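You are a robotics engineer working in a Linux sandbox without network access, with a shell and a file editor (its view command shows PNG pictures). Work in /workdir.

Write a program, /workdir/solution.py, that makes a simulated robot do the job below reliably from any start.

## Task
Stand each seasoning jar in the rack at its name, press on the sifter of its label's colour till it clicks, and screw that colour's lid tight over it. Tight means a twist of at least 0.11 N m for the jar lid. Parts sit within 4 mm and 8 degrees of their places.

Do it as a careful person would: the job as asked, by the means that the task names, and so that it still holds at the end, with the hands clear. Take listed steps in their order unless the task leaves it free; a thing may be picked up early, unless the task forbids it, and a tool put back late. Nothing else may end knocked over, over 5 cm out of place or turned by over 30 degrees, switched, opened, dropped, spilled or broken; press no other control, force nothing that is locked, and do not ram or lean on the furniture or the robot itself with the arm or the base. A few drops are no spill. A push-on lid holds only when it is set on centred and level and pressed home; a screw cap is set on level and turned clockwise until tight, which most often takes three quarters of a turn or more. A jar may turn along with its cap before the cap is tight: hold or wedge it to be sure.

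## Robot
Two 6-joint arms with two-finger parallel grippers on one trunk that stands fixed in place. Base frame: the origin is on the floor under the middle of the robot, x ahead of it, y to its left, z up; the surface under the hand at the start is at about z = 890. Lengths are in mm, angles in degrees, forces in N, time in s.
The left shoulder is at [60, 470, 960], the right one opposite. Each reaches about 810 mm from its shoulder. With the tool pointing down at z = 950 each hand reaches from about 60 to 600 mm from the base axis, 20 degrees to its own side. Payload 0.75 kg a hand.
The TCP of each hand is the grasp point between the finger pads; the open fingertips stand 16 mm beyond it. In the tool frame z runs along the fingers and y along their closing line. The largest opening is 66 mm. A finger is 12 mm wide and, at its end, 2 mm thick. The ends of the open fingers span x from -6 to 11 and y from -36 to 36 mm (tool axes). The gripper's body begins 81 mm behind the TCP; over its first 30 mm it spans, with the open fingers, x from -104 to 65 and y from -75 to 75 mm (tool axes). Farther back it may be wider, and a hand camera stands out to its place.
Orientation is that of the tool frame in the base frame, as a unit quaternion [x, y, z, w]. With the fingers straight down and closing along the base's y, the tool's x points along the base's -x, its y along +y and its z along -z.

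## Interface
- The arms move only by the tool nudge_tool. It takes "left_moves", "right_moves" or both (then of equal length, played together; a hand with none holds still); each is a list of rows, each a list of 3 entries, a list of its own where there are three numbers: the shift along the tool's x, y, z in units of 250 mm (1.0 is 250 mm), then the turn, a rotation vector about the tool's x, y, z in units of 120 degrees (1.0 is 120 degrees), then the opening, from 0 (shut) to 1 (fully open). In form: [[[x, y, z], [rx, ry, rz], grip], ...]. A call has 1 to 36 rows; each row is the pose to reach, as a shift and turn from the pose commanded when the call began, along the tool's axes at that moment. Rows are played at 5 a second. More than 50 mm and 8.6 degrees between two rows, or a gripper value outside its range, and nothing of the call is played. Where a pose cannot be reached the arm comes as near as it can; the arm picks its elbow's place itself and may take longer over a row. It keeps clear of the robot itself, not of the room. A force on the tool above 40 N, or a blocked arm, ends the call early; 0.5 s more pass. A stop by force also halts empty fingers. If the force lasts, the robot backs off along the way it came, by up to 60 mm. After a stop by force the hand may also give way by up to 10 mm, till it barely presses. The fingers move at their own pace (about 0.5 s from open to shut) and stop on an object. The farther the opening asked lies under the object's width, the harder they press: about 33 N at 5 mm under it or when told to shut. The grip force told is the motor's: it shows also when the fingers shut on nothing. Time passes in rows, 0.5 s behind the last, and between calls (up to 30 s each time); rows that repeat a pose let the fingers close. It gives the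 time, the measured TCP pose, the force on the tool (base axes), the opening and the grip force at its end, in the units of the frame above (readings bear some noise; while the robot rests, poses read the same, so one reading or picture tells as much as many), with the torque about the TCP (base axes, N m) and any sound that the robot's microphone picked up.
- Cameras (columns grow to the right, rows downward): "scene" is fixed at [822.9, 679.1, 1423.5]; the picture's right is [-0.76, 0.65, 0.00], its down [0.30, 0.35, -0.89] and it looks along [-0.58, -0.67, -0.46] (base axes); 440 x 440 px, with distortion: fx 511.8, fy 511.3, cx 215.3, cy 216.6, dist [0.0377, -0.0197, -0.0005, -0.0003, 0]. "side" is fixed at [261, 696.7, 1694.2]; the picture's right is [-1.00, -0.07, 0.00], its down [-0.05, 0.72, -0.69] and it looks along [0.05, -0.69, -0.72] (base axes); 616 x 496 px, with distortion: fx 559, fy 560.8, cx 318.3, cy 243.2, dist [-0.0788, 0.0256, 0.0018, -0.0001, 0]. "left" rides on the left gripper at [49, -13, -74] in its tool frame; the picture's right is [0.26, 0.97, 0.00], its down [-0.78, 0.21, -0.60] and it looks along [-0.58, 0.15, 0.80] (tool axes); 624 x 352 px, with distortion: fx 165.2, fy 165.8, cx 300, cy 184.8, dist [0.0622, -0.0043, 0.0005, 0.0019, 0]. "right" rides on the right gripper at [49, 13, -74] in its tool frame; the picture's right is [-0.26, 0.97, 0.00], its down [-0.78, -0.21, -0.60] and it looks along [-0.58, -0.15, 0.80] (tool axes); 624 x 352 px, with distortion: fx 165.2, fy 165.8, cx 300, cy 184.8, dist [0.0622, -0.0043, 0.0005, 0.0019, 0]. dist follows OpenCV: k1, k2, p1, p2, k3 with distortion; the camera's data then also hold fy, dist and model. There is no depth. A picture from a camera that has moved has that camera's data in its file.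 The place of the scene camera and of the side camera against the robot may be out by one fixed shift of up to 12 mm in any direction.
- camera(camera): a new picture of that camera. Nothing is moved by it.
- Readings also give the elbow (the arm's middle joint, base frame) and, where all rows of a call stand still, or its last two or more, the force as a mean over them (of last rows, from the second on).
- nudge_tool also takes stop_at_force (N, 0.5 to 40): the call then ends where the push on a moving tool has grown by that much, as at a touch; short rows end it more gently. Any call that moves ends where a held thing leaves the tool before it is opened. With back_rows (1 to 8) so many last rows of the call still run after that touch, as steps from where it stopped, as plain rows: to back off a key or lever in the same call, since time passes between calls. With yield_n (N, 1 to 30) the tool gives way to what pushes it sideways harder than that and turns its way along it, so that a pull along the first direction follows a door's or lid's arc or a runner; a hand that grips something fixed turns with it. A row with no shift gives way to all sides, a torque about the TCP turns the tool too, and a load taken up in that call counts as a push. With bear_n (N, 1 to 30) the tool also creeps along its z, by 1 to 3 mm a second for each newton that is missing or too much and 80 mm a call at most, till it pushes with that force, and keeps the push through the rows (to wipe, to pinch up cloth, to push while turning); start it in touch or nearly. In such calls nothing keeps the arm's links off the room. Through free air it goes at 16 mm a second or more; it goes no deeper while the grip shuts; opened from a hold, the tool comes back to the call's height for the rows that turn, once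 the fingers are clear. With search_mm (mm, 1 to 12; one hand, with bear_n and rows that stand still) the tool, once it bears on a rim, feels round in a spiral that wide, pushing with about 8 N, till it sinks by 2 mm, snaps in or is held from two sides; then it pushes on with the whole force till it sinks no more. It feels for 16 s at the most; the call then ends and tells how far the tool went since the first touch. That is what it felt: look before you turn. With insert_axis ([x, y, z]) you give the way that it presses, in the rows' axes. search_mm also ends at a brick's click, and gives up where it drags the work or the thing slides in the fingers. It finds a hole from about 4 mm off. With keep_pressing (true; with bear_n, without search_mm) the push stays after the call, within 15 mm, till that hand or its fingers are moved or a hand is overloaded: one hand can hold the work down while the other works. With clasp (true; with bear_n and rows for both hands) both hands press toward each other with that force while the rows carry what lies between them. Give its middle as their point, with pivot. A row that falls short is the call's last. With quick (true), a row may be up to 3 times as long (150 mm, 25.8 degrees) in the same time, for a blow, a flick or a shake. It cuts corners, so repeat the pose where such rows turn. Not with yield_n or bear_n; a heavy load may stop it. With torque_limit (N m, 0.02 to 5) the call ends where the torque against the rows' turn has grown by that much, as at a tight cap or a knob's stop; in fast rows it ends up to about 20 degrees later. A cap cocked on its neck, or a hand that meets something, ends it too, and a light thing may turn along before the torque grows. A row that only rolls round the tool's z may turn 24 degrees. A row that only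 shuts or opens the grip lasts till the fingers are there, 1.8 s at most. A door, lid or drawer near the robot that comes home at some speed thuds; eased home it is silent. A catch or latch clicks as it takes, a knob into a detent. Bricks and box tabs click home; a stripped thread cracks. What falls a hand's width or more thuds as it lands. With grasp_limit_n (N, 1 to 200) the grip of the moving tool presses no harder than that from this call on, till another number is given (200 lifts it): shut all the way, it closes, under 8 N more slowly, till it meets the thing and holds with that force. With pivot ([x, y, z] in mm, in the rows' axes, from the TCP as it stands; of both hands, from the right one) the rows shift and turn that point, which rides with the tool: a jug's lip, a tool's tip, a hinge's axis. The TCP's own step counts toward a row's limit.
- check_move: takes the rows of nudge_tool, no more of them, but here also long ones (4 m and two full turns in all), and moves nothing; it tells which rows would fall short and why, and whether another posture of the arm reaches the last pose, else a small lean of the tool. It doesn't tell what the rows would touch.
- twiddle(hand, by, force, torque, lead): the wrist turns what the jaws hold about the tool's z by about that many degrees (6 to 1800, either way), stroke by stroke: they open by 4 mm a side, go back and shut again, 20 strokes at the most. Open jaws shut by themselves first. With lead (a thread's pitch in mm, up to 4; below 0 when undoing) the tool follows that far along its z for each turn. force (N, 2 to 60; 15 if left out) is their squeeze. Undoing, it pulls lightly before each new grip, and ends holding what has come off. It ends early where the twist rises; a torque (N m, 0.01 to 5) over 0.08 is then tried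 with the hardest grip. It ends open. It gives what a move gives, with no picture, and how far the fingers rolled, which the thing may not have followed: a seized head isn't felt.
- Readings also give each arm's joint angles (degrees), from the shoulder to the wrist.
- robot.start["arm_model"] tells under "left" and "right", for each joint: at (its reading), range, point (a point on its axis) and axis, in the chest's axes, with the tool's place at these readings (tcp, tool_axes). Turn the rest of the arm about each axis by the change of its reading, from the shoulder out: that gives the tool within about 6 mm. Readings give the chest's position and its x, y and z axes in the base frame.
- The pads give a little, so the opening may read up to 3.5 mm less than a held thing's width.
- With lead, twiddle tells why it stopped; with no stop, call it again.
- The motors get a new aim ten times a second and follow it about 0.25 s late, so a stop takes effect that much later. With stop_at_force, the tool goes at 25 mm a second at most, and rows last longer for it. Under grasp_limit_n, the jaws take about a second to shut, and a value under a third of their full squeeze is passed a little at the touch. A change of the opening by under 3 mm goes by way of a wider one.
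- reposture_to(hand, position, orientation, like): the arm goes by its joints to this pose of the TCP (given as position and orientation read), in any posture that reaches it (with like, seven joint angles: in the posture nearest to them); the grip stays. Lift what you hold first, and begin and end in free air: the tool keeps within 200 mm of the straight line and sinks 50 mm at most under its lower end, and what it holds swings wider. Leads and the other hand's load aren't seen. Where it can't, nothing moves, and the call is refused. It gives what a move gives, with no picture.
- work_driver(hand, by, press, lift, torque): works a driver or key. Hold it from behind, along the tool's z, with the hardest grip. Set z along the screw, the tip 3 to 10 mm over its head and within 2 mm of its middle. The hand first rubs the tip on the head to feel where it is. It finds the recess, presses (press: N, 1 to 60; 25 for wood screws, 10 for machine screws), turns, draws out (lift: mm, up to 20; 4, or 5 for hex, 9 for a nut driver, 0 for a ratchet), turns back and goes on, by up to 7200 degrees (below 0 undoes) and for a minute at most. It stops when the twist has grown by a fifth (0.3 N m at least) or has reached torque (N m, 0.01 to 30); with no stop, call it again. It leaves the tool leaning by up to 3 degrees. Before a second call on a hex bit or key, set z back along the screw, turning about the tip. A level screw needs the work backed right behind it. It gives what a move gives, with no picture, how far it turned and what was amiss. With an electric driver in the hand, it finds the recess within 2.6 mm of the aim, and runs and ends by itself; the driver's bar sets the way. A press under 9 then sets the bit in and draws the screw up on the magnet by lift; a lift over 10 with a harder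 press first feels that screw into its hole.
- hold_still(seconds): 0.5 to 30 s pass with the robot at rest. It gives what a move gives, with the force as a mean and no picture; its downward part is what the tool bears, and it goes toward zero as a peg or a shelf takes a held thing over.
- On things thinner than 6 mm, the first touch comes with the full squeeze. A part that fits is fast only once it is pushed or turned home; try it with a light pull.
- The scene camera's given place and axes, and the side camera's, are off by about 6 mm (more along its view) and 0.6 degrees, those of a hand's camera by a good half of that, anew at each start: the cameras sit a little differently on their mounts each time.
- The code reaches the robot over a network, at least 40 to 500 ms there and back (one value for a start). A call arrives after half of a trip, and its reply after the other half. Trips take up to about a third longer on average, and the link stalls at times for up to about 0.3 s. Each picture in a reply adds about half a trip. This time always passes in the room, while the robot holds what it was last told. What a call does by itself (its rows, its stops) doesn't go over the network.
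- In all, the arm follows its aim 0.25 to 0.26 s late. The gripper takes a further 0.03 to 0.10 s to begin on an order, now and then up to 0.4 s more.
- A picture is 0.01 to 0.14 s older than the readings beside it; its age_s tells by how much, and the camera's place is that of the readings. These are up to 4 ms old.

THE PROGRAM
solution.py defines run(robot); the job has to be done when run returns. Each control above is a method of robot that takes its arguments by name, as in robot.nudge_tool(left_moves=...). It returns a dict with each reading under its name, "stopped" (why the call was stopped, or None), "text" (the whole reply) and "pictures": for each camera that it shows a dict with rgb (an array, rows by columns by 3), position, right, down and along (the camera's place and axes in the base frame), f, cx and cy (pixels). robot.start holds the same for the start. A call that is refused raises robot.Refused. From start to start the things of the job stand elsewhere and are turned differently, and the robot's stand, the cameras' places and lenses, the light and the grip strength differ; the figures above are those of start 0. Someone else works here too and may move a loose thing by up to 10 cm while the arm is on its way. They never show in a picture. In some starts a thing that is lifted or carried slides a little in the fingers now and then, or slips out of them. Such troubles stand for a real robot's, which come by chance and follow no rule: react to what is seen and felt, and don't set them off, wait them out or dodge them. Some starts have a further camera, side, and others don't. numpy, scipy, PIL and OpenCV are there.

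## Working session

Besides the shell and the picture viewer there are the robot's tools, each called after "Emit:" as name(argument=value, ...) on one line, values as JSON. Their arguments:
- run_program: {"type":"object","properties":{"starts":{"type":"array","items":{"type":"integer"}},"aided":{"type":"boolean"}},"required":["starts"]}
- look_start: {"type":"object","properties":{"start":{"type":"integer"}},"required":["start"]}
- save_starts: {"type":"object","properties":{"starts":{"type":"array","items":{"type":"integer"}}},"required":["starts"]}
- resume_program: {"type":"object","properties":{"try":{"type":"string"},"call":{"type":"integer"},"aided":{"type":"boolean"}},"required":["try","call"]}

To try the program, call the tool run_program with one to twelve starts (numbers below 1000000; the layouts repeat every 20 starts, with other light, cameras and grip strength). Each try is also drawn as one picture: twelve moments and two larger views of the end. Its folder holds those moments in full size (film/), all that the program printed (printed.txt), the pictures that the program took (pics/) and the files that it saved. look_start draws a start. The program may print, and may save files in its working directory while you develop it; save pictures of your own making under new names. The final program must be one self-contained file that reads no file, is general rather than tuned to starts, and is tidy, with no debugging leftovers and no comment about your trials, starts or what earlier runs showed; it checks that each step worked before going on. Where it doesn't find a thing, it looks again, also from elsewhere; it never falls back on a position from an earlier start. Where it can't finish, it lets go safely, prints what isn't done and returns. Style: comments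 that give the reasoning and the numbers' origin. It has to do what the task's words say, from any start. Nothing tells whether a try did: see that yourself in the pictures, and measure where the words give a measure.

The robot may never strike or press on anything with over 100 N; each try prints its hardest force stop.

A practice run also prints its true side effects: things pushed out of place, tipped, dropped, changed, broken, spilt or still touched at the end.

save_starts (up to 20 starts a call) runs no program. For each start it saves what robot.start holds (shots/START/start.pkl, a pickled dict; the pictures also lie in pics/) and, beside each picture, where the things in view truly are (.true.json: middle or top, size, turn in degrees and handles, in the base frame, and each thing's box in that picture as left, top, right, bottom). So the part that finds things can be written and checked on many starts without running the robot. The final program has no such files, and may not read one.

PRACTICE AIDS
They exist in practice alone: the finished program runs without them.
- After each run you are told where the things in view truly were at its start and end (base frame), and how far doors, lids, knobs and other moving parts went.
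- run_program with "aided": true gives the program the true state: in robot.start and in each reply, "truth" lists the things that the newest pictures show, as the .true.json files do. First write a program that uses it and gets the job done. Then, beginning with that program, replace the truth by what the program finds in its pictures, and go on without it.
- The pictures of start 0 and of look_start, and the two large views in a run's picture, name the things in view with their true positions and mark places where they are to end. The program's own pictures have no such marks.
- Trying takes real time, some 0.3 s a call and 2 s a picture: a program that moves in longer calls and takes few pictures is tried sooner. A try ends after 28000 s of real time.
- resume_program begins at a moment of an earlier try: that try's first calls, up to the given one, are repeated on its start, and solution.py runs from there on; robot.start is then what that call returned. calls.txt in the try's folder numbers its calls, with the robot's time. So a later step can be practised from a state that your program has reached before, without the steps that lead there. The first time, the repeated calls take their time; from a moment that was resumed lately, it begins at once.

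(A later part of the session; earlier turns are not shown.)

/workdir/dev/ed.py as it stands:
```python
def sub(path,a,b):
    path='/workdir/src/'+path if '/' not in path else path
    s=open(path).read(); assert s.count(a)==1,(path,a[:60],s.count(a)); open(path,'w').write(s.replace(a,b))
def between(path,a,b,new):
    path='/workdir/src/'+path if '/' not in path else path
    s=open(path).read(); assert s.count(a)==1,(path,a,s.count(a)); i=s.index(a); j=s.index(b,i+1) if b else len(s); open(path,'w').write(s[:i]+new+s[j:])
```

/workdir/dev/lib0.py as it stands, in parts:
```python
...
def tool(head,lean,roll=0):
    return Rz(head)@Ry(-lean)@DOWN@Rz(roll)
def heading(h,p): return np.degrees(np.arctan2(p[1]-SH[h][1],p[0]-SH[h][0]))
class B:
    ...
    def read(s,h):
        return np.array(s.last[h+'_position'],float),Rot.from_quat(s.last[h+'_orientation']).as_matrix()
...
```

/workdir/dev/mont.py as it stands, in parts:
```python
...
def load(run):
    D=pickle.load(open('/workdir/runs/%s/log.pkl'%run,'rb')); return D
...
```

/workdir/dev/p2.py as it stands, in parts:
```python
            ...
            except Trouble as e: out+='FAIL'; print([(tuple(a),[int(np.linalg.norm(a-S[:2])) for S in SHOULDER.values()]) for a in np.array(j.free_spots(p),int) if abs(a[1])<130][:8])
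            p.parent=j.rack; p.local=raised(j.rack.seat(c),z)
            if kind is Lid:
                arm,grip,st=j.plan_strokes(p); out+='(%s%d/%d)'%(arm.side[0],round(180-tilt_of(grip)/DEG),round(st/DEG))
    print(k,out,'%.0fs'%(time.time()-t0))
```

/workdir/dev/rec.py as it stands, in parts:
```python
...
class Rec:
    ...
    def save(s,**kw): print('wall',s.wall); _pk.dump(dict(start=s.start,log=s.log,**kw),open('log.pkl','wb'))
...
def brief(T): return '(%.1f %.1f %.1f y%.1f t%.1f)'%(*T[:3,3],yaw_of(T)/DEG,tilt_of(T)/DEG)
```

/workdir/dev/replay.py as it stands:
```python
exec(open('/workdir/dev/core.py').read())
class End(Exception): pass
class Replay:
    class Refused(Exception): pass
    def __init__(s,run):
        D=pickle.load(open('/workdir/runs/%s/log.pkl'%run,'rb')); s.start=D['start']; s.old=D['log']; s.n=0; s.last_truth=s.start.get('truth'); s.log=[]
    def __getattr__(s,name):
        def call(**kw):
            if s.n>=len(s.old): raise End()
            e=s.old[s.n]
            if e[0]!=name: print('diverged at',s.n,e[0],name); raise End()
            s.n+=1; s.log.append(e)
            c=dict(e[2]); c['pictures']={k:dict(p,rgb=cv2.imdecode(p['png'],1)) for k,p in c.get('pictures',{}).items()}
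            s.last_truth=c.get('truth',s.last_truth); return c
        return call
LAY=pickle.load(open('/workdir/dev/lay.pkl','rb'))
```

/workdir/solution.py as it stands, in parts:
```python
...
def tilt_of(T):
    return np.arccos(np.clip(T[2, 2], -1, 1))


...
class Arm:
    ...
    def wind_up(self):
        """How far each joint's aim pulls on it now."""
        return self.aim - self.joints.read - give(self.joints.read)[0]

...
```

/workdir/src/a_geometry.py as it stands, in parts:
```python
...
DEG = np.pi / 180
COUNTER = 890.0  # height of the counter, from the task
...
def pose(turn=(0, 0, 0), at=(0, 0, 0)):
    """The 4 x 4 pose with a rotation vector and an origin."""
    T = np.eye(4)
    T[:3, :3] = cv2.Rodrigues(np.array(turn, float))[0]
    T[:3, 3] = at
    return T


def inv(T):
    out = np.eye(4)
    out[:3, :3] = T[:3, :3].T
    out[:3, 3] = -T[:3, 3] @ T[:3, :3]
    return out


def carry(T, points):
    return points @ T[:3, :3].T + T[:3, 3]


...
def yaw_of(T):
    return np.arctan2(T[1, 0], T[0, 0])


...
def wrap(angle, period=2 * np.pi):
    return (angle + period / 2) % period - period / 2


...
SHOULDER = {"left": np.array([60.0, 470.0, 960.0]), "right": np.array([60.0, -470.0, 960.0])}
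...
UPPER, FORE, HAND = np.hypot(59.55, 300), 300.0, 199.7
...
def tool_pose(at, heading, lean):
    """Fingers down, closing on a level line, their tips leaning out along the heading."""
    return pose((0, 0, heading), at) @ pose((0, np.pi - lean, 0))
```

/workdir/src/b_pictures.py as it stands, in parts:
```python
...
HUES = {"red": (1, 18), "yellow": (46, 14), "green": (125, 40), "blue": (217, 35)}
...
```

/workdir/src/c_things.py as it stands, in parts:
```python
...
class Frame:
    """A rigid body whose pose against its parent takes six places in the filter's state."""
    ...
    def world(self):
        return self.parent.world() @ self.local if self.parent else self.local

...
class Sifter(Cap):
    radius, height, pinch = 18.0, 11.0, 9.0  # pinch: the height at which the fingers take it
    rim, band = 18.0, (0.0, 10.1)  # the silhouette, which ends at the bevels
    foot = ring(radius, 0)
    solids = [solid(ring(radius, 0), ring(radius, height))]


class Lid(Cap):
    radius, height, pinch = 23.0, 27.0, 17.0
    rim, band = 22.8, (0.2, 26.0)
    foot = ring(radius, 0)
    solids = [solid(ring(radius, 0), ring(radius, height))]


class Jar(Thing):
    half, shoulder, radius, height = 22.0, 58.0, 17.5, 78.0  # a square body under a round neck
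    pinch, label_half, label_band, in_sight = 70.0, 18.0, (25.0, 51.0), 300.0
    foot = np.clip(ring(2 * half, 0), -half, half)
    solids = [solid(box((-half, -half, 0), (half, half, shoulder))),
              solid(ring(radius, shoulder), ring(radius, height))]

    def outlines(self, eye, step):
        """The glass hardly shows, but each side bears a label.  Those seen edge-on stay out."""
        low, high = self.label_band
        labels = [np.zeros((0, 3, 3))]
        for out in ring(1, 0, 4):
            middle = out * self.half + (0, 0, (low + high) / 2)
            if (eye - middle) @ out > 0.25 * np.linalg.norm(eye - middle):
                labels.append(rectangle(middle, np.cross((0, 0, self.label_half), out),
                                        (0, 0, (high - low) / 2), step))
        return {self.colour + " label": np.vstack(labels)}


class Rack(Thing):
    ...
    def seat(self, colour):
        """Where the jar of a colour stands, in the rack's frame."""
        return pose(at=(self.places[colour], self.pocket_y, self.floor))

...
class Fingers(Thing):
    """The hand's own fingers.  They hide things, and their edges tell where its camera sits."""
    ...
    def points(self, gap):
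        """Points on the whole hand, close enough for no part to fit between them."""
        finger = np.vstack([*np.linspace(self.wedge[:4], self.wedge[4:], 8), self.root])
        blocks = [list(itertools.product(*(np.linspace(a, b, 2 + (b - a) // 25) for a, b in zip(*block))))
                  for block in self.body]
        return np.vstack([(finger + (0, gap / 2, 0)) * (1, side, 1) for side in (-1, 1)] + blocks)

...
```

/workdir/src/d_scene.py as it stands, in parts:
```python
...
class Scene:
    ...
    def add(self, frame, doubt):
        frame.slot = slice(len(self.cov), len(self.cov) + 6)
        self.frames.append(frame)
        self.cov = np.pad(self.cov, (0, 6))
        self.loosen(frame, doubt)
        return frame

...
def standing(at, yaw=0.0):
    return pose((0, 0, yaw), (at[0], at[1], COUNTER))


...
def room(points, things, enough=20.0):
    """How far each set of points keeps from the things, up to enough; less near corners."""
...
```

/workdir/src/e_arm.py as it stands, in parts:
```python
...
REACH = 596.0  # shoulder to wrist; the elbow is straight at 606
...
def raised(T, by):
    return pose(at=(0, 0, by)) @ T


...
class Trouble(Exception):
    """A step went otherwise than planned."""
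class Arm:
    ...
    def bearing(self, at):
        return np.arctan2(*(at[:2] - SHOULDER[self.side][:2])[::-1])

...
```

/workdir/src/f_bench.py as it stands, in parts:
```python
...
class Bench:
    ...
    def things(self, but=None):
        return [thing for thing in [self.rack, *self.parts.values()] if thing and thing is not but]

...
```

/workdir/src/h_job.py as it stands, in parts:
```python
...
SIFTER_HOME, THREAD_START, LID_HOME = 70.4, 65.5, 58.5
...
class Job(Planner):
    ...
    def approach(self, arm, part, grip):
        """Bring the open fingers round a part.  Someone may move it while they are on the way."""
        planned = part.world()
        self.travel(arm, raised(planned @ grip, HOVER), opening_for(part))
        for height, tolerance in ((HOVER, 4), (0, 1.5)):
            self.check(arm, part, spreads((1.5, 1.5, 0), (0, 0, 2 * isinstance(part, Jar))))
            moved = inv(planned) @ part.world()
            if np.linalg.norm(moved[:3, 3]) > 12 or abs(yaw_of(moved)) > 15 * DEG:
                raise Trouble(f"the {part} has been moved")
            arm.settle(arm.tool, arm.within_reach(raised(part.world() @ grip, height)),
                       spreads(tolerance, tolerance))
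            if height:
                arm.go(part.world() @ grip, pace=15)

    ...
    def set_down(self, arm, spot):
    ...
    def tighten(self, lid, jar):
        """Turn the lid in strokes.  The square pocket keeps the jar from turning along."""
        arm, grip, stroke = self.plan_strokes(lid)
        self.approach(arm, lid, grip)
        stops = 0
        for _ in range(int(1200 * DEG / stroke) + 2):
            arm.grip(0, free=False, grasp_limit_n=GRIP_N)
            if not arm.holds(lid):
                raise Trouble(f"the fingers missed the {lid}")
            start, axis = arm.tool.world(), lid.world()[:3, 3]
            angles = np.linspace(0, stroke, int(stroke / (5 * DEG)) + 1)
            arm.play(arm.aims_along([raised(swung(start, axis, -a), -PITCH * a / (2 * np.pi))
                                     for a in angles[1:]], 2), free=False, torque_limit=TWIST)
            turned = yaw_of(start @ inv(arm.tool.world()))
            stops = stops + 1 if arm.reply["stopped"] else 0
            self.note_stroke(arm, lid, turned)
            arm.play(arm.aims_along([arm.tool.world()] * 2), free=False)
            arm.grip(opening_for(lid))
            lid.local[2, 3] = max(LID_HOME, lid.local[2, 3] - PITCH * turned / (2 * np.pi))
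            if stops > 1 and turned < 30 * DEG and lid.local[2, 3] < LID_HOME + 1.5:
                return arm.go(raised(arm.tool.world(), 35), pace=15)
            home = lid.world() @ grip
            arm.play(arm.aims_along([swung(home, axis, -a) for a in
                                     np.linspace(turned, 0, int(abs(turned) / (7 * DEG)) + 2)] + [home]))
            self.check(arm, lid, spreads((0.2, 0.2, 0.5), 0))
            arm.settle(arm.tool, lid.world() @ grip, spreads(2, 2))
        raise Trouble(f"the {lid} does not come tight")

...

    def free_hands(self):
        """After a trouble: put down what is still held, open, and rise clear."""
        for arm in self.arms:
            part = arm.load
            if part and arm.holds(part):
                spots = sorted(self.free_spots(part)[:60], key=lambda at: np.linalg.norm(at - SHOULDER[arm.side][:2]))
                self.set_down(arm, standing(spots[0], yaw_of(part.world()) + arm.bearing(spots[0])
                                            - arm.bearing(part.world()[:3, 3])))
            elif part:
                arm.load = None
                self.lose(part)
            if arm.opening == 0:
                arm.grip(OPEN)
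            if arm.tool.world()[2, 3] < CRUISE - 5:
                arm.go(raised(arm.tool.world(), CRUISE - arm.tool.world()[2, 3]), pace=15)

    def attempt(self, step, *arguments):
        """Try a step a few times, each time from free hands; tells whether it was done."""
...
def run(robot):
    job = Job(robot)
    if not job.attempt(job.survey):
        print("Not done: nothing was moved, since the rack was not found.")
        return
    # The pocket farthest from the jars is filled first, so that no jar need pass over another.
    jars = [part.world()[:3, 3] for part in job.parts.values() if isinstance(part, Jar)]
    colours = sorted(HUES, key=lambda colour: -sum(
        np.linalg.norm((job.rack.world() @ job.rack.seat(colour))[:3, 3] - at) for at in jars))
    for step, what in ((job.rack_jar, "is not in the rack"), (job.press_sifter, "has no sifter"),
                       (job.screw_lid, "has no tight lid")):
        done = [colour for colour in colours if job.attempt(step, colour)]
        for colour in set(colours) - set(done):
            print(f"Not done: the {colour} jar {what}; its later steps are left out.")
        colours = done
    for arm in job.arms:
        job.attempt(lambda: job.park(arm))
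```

```bash
cd /workdir; cat > dev/p3.py <<'E'
exec(open('/workdir/dev/core.py').read())
f=Fingers(Frame()); P=f.points(61)
for name,nb in (('sifter',[Jar('red',pose(at=(0,72,0))),Sifter('red',pose(at=(0,72,70.4)))]),('lid',[Jar('red',pose(at=(0,72,0))),Lid('red',pose(at=(0,72,58.5)))])):
  for pinch in (17,20):
    print(name,pinch)
    for l in (0,3,5,6,7,8):
        out=[]
        for h in range(-18,1,2):
            T=raised(GRIPS[l,h],58.5+pinch); Q=carry(T,P); r=room(Q[:,None],nb); out.append('%3d/%-3d'%(r.min(),r.argmin()))
        print(l*5,' '.join(out))
print(len(P)); print(P[[1,2,5,6,9,10,13,14,47,48,51,52,55,56]])
E
python3 dev/p3.py
```

```text
sifter 17
0  20/0    20/0    20/0    20/0    20/0    20/0    16/56   13/56   12/56   15/56 
15  20/0    20/0    20/0    20/0    19/60   16/60   13/56   11/56   12/56   14/57 
25  20/0    20/0    20/0    20/0    15/60   12/60   12/56   10/56   12/60   13/57 
30  20/0    20/0    19/63   17/63   14/60   10/60   10/60   10/56   10/60   13/57 
35  20/0    20/0    17/63   15/63   12/60    8/60    8/60    8/60   11/60   13/57 
40  17/181  17/184  16/63   12/63   11/60    6/60    6/60    6/60   11/60   14/57 
sifter 20
0  20/0    20/0    20/0    20/0    20/0    20/0    16/56   13/56   12/56   15/56 
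15  20/0    20/0    20/0    20/0    19/60   17/56   13/56   11/56   12/56   15/57 
25  20/0    20/0    20/0    20/0    15/60   15/59   12/56   10/56   13/56   16/57 
30  20/0    20/0    20/0    20/0    14/60   13/59   11/56   10/56   13/56   16/57 
35  20/0    20/0    18/63   18/63   12/60   11/60   11/56   10/56   11/60   16/57 
40  20/0    20/0    16/63   15/63   11/60    9/60    9/60    9/60   11/60   16/57 
lid 17
0  20/0    20/0    20/0    20/0    20/0    16/60   11/56    8/56    7/56   10/56 
15  20/0    20/0    20/0    20/0    14/60   12/60    8/56    6/56    8/56    9/57 
25  20/0    20/0    16/63   16/63   10/60    8/60    7/56    5/56    8/56    9/57 
30  20/0    20/0    14/63   13/63    9/60    6/60    6/60    5/56    6/60    9/57 
35  20/0    17/67   12/63   10/63    7/60    4/60    4/60    4/60    6/60    9/57 
40  12/181  12/184  11/63    7/63    6/60    2/60    2/60    2/60    7/60    9/57 
lid 20
0  20/0    20/0    20/0    20/0    20/0    16/56   11/56    8/56    8/56   10/56 
15  20/0    20/0    20/0    20/0    15/60   12/56    8/56    6/56    8/56   11/56 
25  20/0    20/0    19/63   16/59   11/60   10/56    7/56    5/56    8/56   12/60 
30  20/0    20/0    16/63   15/59    9/60    9/59    6/56    5/56    8/56   12/57 
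35  20/0    20/0    13/63   13/63    7/60    7/59    6/56    5/56    7/60   12/57 
40  15/178  15/181  11/63   10/63    6/60    5/60    5/60    5/60    7/60   12/57 
328
[[  9.3  -30.5   14.6 ]
 [  9.7  -31.8   14.6 ]
 [ 11.83 -31.43   4.37]
 [ 11.81 -36.04   4.37]
 [ 14.36 -32.36  -5.86]
 [ 13.93 -40.29  -5.86]
 [ 16.89 -33.29 -16.09]
 [ 16.04 -44.53 -16.09]
 [  9.3   30.5   14.6 ]
 [  9.7   31.8   14.6 ]
 [ 11.83  31.43   4.37]
 [ 11.81  36.04   4.37]
 [ 14.36  32.36  -5.86]
 [ 13.93  40.29  -5.86]]
```

```bash
cd /workdir; cat > src/g_plan.py <<'E'
# ---------------------------------------------------------------------------------- planning

PINCH = (4, 0, 10)  # where the pads take a part, in the tool frame: near their tips
LEANS, HEADINGS = np.arange(0, 56, 5) * DEG, np.arange(72) * 5 * DEG
# The hand's poses round a point that it pinches, by lean and heading.
GRIPS = np.array([[tool_pose((0, 0, 0), heading, lean) @ inv(pose(at=PINCH)) for heading in HEADINGS]
                  for lean in LEANS])


def cramped(space):
    """The cost of passing things closely; the hand's place is good to some 3 mm."""
    return np.where(space > 3, ((12 - space).clip(0) / 4) ** 2, np.inf)


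class Planner(Bench):
    """Chooses arm and grip.  Neither arm spans the counter, unless its hand leans far out."""

    def postures(self, arm, part, at, lift):
        """By lean and heading, with the part at a pose: the arm's stretch when it has lifted
        the part, the hand's turn against the arm, and the room that the open hand has."""
        poses = raised(at, part.pinch) @ GRIPS
        wrist = poses[..., :3, 3] - HAND * poses[..., :3, 2] + (0, 0, lift) - arm.base.local[:3, 3]
        stretch = np.linalg.norm(wrist, axis=-1)
        turn = wrap(yaw_of(at) + HEADINGS - arm.bearing(at[:3, 3]))
        possible = (stretch < REACH) & (np.abs(turn) < 80 * DEG)
        hand = arm.fingers.points(part.opening)
        points = hand @ poses[possible][:, :3, :3].transpose(0, 2, 1) + poses[possible][:, None, :3, 3]
        others = [thing for thing in self.things(part) if thing.parent is None
                  or np.linalg.norm((thing.world() - at)[:2, 3]) > 10]  # not what it goes onto
        space = np.zeros(possible.shape)
        space[possible] = np.minimum(room(points, others),
                                     points[:, hand[:, 2] < -40, 2].min(1) - COUNTER)
        return stretch, turn, space

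    def strain(self, arm, part, at):
        """A nearly straight arm is hard to steer, and a folded one comes near its own base."""
        stretch, turn, space = self.postures(arm, part, at, 25)
        return ((np.maximum(stretch - 565, 280 - stretch).clip(0) / 15) ** 2
                + (turn / (45 * DEG)) ** 2 + cramped(space))

    def leg(self, arm, part, start, goal):
        """The best way for an arm to carry a part: its cost, the grip, and the part's turn."""
        # A lean of 25 degrees keeps the hand off the tall things behind, and the view open.
        cost = (self.strain(arm, part, start)[:, :, None] + self.strain(arm, part, goal)[:, None]
                + ((LEANS / DEG - 25)[:, None, None] / 10) ** 2)
        turns = HEADINGS - HEADINGS[:, None]
        if isinstance(part, Jar):  # it is square
            cost[:, np.abs(wrap(turns, np.pi / 2)) > DEG] = np.inf
        lean, i, j = np.unravel_index(cost.argmin(), cost.shape)
        return cost.min(), raised(GRIPS[lean, i], part.pinch), pose((0, 0, turns[i, j]))

    def free_spots(self, part, arms):
        """Poses to put a part down in, with their costs, the best for these arms first.

        They lie among the places where parts have stood, and not behind the rack's middle,
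        since the kitchen's other things stand there.
        """
        ground = np.array(self.ground)
        grid = np.array(list(itertools.product(*(np.arange(a - 10, b, 8) for a, b in
                                                 zip(ground.min(0), ground.max(0))))))
        edges = ConvexHull(ground).equations
        grid = grid[((grid @ edges[:, :2].T + edges[:, 2]).max(1) < 10)
                    & (grid[:, 0] < self.rack.world()[0, 3] - 20)]
        yaws = yaw_of(self.rack.world()) + np.array([0, 30, 60] if isinstance(part, Jar) else [0]) * DEG
        spots = np.array([standing(at, yaw) for at in grid for yaw in yaws])
        feet = np.array([carry(spot, part.foot) for spot in spots])
        tight = cramped(room(feet, self.things(part)) - 4)
        far = np.max([np.linalg.norm(spots[:, :3, 3] - SHOULDER[arm.side], axis=1) for arm in arms], 0)
        order = np.argsort(tight + ((far - 560).clip(0) / 60) ** 2)
        return [(tight[k], spots[k]) for k in order if tight[k] < np.inf]

    def plan(self, part, goal):
        """Arm, grip, turn, and a spot on the counter if the part has to change hands there."""
        start, ways = part.world(), []
        for arm in self.arms:
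            cost, grip, turn = self.leg(arm, part, start, goal)
            ways.append((cost, arm, grip, turn, None))
        if min(way[0] for way in ways) > 6:
            first, second = (min(self.arms, key=lambda arm: arm.stretch(T)) for T in (start, goal))
            for tight, spot in self.free_spots(part, (first, second))[:36:3]:
                cost, grip, turn = self.leg(first, part, start, spot)
                cost += 4 + tight + self.leg(second, part, spot, goal)[0]
                ways.append((cost, first, grip, turn, spot))
        cost, *way = min(ways, key=lambda way: way[0])
        if cost == np.inf:
            raise Trouble(f"no hand can take the {part} to its place")
        return way

    def plan_strokes(self, lid):
        """Arm, grip at the start of a stroke, and the stroke's angle, for the fewest strokes."""
        ways, sink = [], lid.local[2, 3] - LID_HOME
        for arm in self.arms:
            at = pose((0, 0, arm.bearing(lid.world()[:3, 3])), lid.world()[:3, 3])
            stretch, _, space = self.postures(arm, lid, raised(at, -sink), sink)
            for lean, fine in enumerate((stretch < REACH - 8) & (space > 5)):
                # Up to 13 steps, 65 degrees, to either side of the arm's own direction.
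                ahead, behind = (np.argmin(np.append(fine[side * np.arange(14)], False)) - 1
                                 for side in (1, -1))
                if ahead + behind >= 6:
                    ways.append((144 / (ahead + behind) + LEANS[lean] / (12 * DEG), arm,
                                 inv(lid.world()) @ raised(at, lid.pinch) @ GRIPS[lean, ahead],
                                 HEADINGS[ahead + behind]))
        if not ways:
            raise Trouble(f"no hand can turn the {lid}")
        return min(ways, key=lambda way: way[0])[1:]
E
python3 - <<'E'
exec(open('/workdir/dev/ed.py').read())
sub('c_things.py','''    radius, height, pinch = 18.0, 11.0, 9.0  # pinch: the height at which the fingers take it
''','''    radius, height = 18.0, 11.0
    pinch, opening = 9.0, 52.0  # the height at which the fingers take it, and how wide they come
''')
sub('c_things.py','''    radius, height, pinch = 23.0, 27.0, 17.0
''','''    radius, height, pinch, opening = 23.0, 27.0, 20.0, 59.0
''')
sub('c_things.py','''    pinch, label_half, label_band, in_sight = 70.0, 18.0, (25.0, 51.0), 300.0
''','''    pinch, opening, in_sight = 70.0, 56.0, 300.0
    label_half, label_band = 18.0, (25.0, 51.0)
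''')
s=open('/workdir/src/h_job.py').read().replace('opening_for(part)','part.opening').replace('opening_for(lid)','lid.opening'); open('/workdir/src/h_job.py','w').write(s)
between('h_job.py','                spots = sorted(self.free_spots','            elif part:','''                self.put_aside(arm)
''')
sub('h_job.py','''    def free_hands(self):''','''    def put_aside(self, arm):
        """Set the load on a free spot, turned as suits the arm."""
        part, now = arm.load, arm.tool.world()
        for _, spot in self.free_spots(part, [arm]):
            for quarter in range(4):
                turned = spot @ pose((0, 0, quarter * np.pi / 2))
                T = turned @ inv(part.local)
                swing = yaw_of(T @ inv(now)) + arm.bearing(now[:3, 3]) - arm.bearing(T[:3, 3])
                if (abs(wrap(swing)) < 46 * DEG and arm.stretch(raised(T, 25)) < REACH - 20
                        and room(carry(T, arm.fingers.points(part.opening)), self.things(part)) > 8):
                    return self.set_down(arm, turned)
        raise Trouble(f"there is no room to put the {part} down")

    def free_hands(self):''')
between('h_job.py','    # The pocket farthest','    for arm in job.arms:','''    seats = {colour: job.rack.world() @ job.rack.seat(colour) for colour in HUES}
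    jars = [part.world() for part in job.parts.values() if isinstance(part, Jar)]
    # The pocket farthest from the jars is filled first, so that no jar need pass over another.
    # The lids farthest from both arms come first, as the hand needs the most room there.
    far_first = sorted(HUES, key=lambda c: -sum(np.linalg.norm((seats[c] - T)[:3, 3]) for T in jars))
    inner_first = sorted(HUES, key=lambda c: -min(arm.stretch(seats[c]) for arm in job.arms))
    failed = set()
    for step, colours, lack in ((job.rack_jar, far_first, "is not in the rack"),
                                (job.press_sifter, far_first, "has no sifter"),
                                (job.screw_lid, inner_first, "has no tight lid")):
        for colour in colours:
            if colour not in failed and not job.attempt(step, colour):
                failed.add(colour)
                print(f"Not done: the {colour} jar {lack}; any later step on it is left out.")
''')
s=open('/workdir/dev/p2.py').read()
import re
s=re.sub(r"; print\(\[\(tuple.*\n","\n",s)
open('/workdir/dev/p2.py','w').write(s)
E
timeout 500 python3 dev/p2.py 2>&1 
```

```text
0  | l25:0>r25:0 l35:2 l25:0 l25:0 | r35:1 r25:0 l25:0 l35:1 | r35:2(l25/110) r25:0(r25/110) r25:0>l25:0(l15/115) r25:0(r15/115) 9s
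1  | l25:0>r25:0 l40:3 l30:1 l25:0 | r30:0 r35:1 l30:0 l40:3 | r35:1(r35/50) r25:0>l30:0(l25/60) r25:0(r25/110) l45:5(l20/105) 8s
2  | l25:0 l25:0 l25:0 l25:0 | l25:0 l25:0 l25:0 l25:0 | r25:0(r40/130) l35:1(l15/115) r25:0>l25:0(l15/110) r25:0>l25:0(l15/100) 10s
3  | l25:0>r40:2 l45:4 l30:0 l25:0 | r25:0 r25:0 r30:0 l25:0 | r30:0(r40/65) r40:4(l20/115) r25:0(r20/120) r25:0(r15/110) 6s
4  | r35:2 l35:1 l25:0 l25:0 | r25:0 r25:0 l25:0 l25:0 | r25:0(r25/90) r35:3(l25/110) r25:0(r15/120) r25:0>l25:0(l15/110) 7s
5  | l25:0>r35:2 l40:3 l30:1 l25:0 | r35:2 l40:3 l30:0 l25:0 | r45:6(l40/30) r35:2(r50/95) r25:0>l30:0(l40/50) r25:0>l25:0(l30/110) 12s
6  | l45:4 l30:1 l25:0 l25:0 | r25:0 l30:0 l25:0 l25:0 | r25:0(r25/120) r35:1(l20/120) r25:0(r15/120) r25:0>l25:0(l15/115) 7s
7  | r40:3 l40:3 l30:0 l25:0 | l25:0>r25:0 r25:0 r30:0 l25:0 | r30:1(l25/80) r40:5(l15/105) r25:0(r15/125) r25:0(r15/120) 7s
8  | l25:0>r25:0 l35:2 l25:1 l25:0 | l25:0>r25:0 l35:2 l25:0 l25:0 | r35:2(l40/45) r25:0(r40/120) r25:0>l25:0(l25/100) r25:0>l25:0(l15/110) 12s
9  | l25:0>r25:0 l40:4 l30:1 l25:0 | r25:0 r25:0 l30:0 l25:0 | r35:2(l25/60) r25:0(r25/110) r25:0>l25:0(l20/115) r25:0(r15/115) 8s
10  | r45:4 l40:2 l25:0 l25:0 | r25:0 r30:0 r40:2 l25:0 | r30:0(r25/60) r40:3(l25/100) r25:0(r25/105) r25:0>l25:0(l15/125) 6s
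11  | l45:7 l35:2 l30:1 l25:0 | r40:4 l35:1 l25:0 l25:0 | r40:3(r55/90) r25:0>l35:1(l40/40) r25:0>l25:0(l25/85) r25:0>l25:0(l15/95) 10s
12  | l50:7 l35:2 l30:0 l25:0 | r35:1 l35:2 l30:0 l25:0 | r45:5(l40/35) r35:1(r45/100) r25:0>l30:0(l25/80) l35:1(l15/100) 6s
13  | l35:1 l25:0 l25:0 l25:0 | r25:0 l25:0 l25:0 l25:0 | r25:0(l25/120) r25:0(r15/125) l35:1(l15/115) r25:0>l25:0(l15/110) 7s
14  | l40:3 l30:1 l25:0 l25:0 | r35:1 r25:0 l25:0 l35:1 | r25:0(r25/110) r35:2(l15/115) r25:0(r15/125) r20:1>l25:0(l15/105) 6s
15  | l45:4 l30:1 l25:0 l25:0 | r30:0 l30:0 l30:1 l25:0 | r35:2(l35/65) r30:0(r40/110) r25:0>l25:0(l20/125) r25:0>l25:0(l15/115) 9s
16  | l40:4 l30:1 l25:0 l25:0 | r25:0 r25:0 l25:0 l30:0 | r25:0(r25/130) r30:1(l15/120) r25:0(r15/120) r25:0>l25:0(l15/115) 6s
17  | l25:0>r25:0 l35:2 l25:0 l25:0 | r25:0 r25:0 l25:0 l25:0 | r30:0(l25/100) r25:0(r15/120) r40:4(l15/120) r25:0(r15/115) 6s
18  | r35:2 l25:0>r30:1 l35:2 l25:0 | r25:0 r25:0 r30:1 l35:1 | r30:1(r35/50) r40:6(l30/120) r25:0(r25/105) r25:0(r15/105) 5s
19  | l25:0>r25:0 l40:5 l30:1 l25:0 | l25:0>r25:0 r25:0 l30:1 l25:0 | r35:2(l35/55) r25:0(r25/90) r25:0>l25:0(l20/110) r25:0(r15/110) 11s
```

```bash
cd /workdir; python3 - <<'E'
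exec(open('/workdir/dev/ed.py').read())
sub('/workdir/dev/p2.py',"p.parent=j.rack; p.local=raised(j.rack.seat(c),z)","p.parent,p.local=(j.rack,j.rack.seat(c)) if kind is Jar else (j.parts[Jar,c],pose(at=(0,0,z)))")
sub('/workdir/dev/p2.py',"round(st/DEG))","round(st/DEG)); p.local[2,3]=LID_HOME")
E
timeout 500 python3 dev/p2.py 1 3 5 8 11 12 18 19 2>&1 
```

```text
1  | l25:0>r25:0 l40:3 l30:1 l25:0 | r30:0 r35:1 l30:0 l40:3 | r35:1(r45/100) r45:5(l40/110) r25:0(r30/130) l45:5(l25/130) 5s
3  | l25:0>r40:2 l45:4 l30:0 l25:0 | r25:0 r25:0 r30:0 l25:0 | r30:0(r45/120) r40:4(l25/130) r25:0(r20/130) r25:0(r0/130) 5s
5  | l25:0>r35:2 l40:3 l30:1 l25:0 | r35:2 l40:3 l30:0 l25:0 | r45:6(l45/70) r35:2(r50/100) r25:0>l30:0(l40/100) r25:0>l25:0(l30/130) 10s
8  | l25:0>r25:0 l35:2 l25:1 l25:0 | l25:0>r25:0 l35:2 l25:0 l25:0 | r35:2(l45/90) r25:0(r40/130) r25:0>l25:0(l40/130) r25:0>l25:0(l10/130) 12s
11  | l45:7 l35:2 l30:1 l25:0 | r40:4 l35:1 l25:0 l25:0 | r40:3(r55/90) r25:0>l35:1(l45/90) r25:0>l25:0(l35/120) r25:0>l25:0(l20/130) 10s
12  | l50:7 l35:2 l30:0 l25:0 | r35:1 l35:2 l30:0 l25:0 | r45:5(l45/90) r35:1(r50/110) r25:0>l30:0(l40/120) l35:1(l20/130) 6s
18  | r35:2 l25:0>r30:1 l35:2 l25:0 | r25:0 r25:0 r30:1 l35:1 | r30:1(r45/110) r40:5(l35/130) r25:0(r30/130) r25:0(r5/130) 5s
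19  | l25:0>r25:0 l40:5 l30:1 l25:0 | l25:0>r25:0 r25:0 l30:1 l25:0 | r35:2(l45/110) r25:0(r40/120) r25:0>l25:0(l25/130) r25:0(r15/130) 11s
```

```bash
cd /workdir; cat > dev/trace.py <<'E'
_run=run; _TR=[]; _R=[None]
def _t(*a): _TR.append('%d '%len(_R[0].log)+' '.join(str(x) for x in a))
def _tru(t):
    if not _R[0].last_truth: return ''
    n={'Jar':{'red':'chilli','yellow':'sesame','green':'seaweed','blue':'sea salt','seasoning':''}[t.colour]+' jar','Lid':'jar lid','Sifter':'jar sifter','Rack':'seasoning rack'}[type(t).__name__]
    c=carry(t.world(),np.array([0,0,t.height/2])); L=[u for u in _R[0].last_truth if u['name']==n]
    if not L: return '-'
    u=min(L,key=lambda u:np.linalg.norm(c-u['centre'])); return 'e-t %s z%s y%s t%s'%((c-u['centre']).round(1),u['centre'][2],u['yaw'],u.get('tilt'))
def _nm(x): return x.side if isinstance(x,Arm) else str(x) if isinstance(x,(Thing,str)) else ''
def _wrap(cls,name,before=None,after=None):
    f=getattr(cls,name)
    def g(s,*a,**k):
        if before: before(s,*a,**k)
        try: r=f(s,*a,**k)
        except Trouble as e:
            if name in('rack_jar','press_sifter','screw_lid','free_hands'): _t('!!TROUBLE',name,e); print(len(_R[0].log),end=' ')
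            raise
        if after: after(s,r,*a,**k)
        return r
    g.__name__=name; setattr(cls,name,g)
for _n in ('rack_jar','press_sifter','screw_lid'):
    _wrap(Job,_n,lambda s,*a,_n=_n:_t('=====',_n,*a,'time',max(x.reply['time'] for x in s.arms)))
for _n in ('pick','set_down','release','line_up','put_aside','tighten','look_at','lose'):
    _wrap(Job,_n,lambda s,*a,_n=_n:_t('--',_n,*[_nm(x) for x in a]))
_wrap(Job,'free_hands')
_wrap(Job,'plan',None,lambda s,r,*a:_t('plan',r[0].side,'lean',round(180-tilt_of(r[1])/DEG),'turn',round(yaw_of(r[2])/DEG),'spot',None if r[3] is None else brief(r[3])))
_wrap(Job,'plan_strokes',None,lambda s,r,*a:_t('strokes',r[0].side,'lean',round(180-tilt_of(r[1])/DEG),'stroke',round(r[2]/DEG)))
_wrap(Bench,'look',None,lambda s,r,a:_t('look',a.side[0],' '.join('%s%s%d/%d'%(t.colour[0],type(t).__name__[0],t.seen*10,t.shown*10) for t in s.things() if t.shown>.15),*(['|',brief(a.load.world()),_tru(a.load)] if a.load else [])))
_wrap(Job,'check',None,lambda s,r,a,p,d:a.load or _t('   at',brief(p.world()),_tru(p),'pinch',carry(inv(p.world())@a.tool.world(),np.array(PINCH,float)).round(1)))
_wrap(Job,'confirm',None,lambda s,r,a,p:_t('   placed',p.local[:3,3].round(1),brief(p.world()),_tru(p)))
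_wrap(Arm,'settle',None,lambda s,r,*a:_t('settle %.1f'%r,'stretch %d'%s.stretch(s.tool.world())))
_wrap(Arm,'dip',None,lambda s,r,*a,**k:_t('dip %.1f'%a[0],brief(s.load.world()),_tru(s.load),'F',s.reply[s.side+'_ft_force']))
_wrap(Arm,'grip',None,lambda s,r,*a,**k:a[0]==0 and _t('shut',s.fingers.gap,s.reply[s.side+'_grasp_force']))
_wrap(Arm,'take',None,lambda s,r,p:(p.get('heard') or p.get('stopped')) and _t('*',p.get('heard'),p.get('stopped'),'gap',s.fingers.gap))
if hasattr(Job,'note_stroke'): Job.note_stroke=lambda s,a,lid,turned:_t('stroke %.0f'%(turned/DEG),'M',a.reply[a.side+'_moment'],'F',a.reply[a.side+'_ft_force'],'wind',(a.wind_up()/DEG).round(1),'z %.1f'%lid.local[2,3],_tru(lid),'rack',_tru(s.rack))
def run(robot):
    r=_R[0]=robot if hasattr(robot,'old') and type(robot).__name__=='Replay' else Rec(robot); t0=_tm.process_time()
    try: _run(r)
    finally:
        print('cpu %d'%(_tm.process_time()-t0))
        if type(r).__name__!='Replay': open('trace.txt','w').write('\n'.join(_TR)+'\n'); r.save()
E
cat > mk.sh <<'E'
#!/bin/bash
# mk.sh dev [run call] | mk.sh final
cd /workdir
cat src/[a-w]_*.py | python3 -c "
import sys,re
s=sys.stdin.read(); s=re.sub(r'\n+(# -{20,})',r'\n\n\n\1',s); sys.stdout.write(s)" > /tmp/final.py
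if [ "$1" = dev ]; then cat /tmp/final.py dev/rec.py dev/trace.py > solution.py; [ -n "$2" ] && echo "RESUME=('$2',$3)" >> solution.py; else cp /tmp/final.py solution.py; fi
python3 -c "compile(open('solution.py').read(),'s','exec')" && wc -l solution.py
E
chmod +x mk.sh; ./mk.sh dev
cat > dev/rr.py <<'E'
# offline replay of a logged run through the present code
import sys; argv=sys.argv[1:]
exec(open('/workdir/dev/replay.py').read()); _core_world=world
exec(open('/workdir/dev/rec.py').read()); exec(open('/workdir/dev/trace.py').read())
if __name__=='__main__':
    r=Replay(argv[0])
    try: run(r)
    except End: pass
    open('/tmp/trace.txt','w').write('\n'.join(_TR)+'\n')
E
python3 dev/rr.py 012_start100; tail -5 /tmp/trace.txt; python3 -m pyflakes /tmp/final.py 2>&1 | head
```

```text
1489 solution.py
cpu 10
32 look r sR9/4 bL9/10 yL10/10
34 look r 
34 ===== rack_jar blue time 57.8
34 plan left lean 25 turn 90 spot (321.4 66.5 890.0 y-59.5 t0.0)
34 -- pick left blue jar 
python3.13: No module named pyflakes
```

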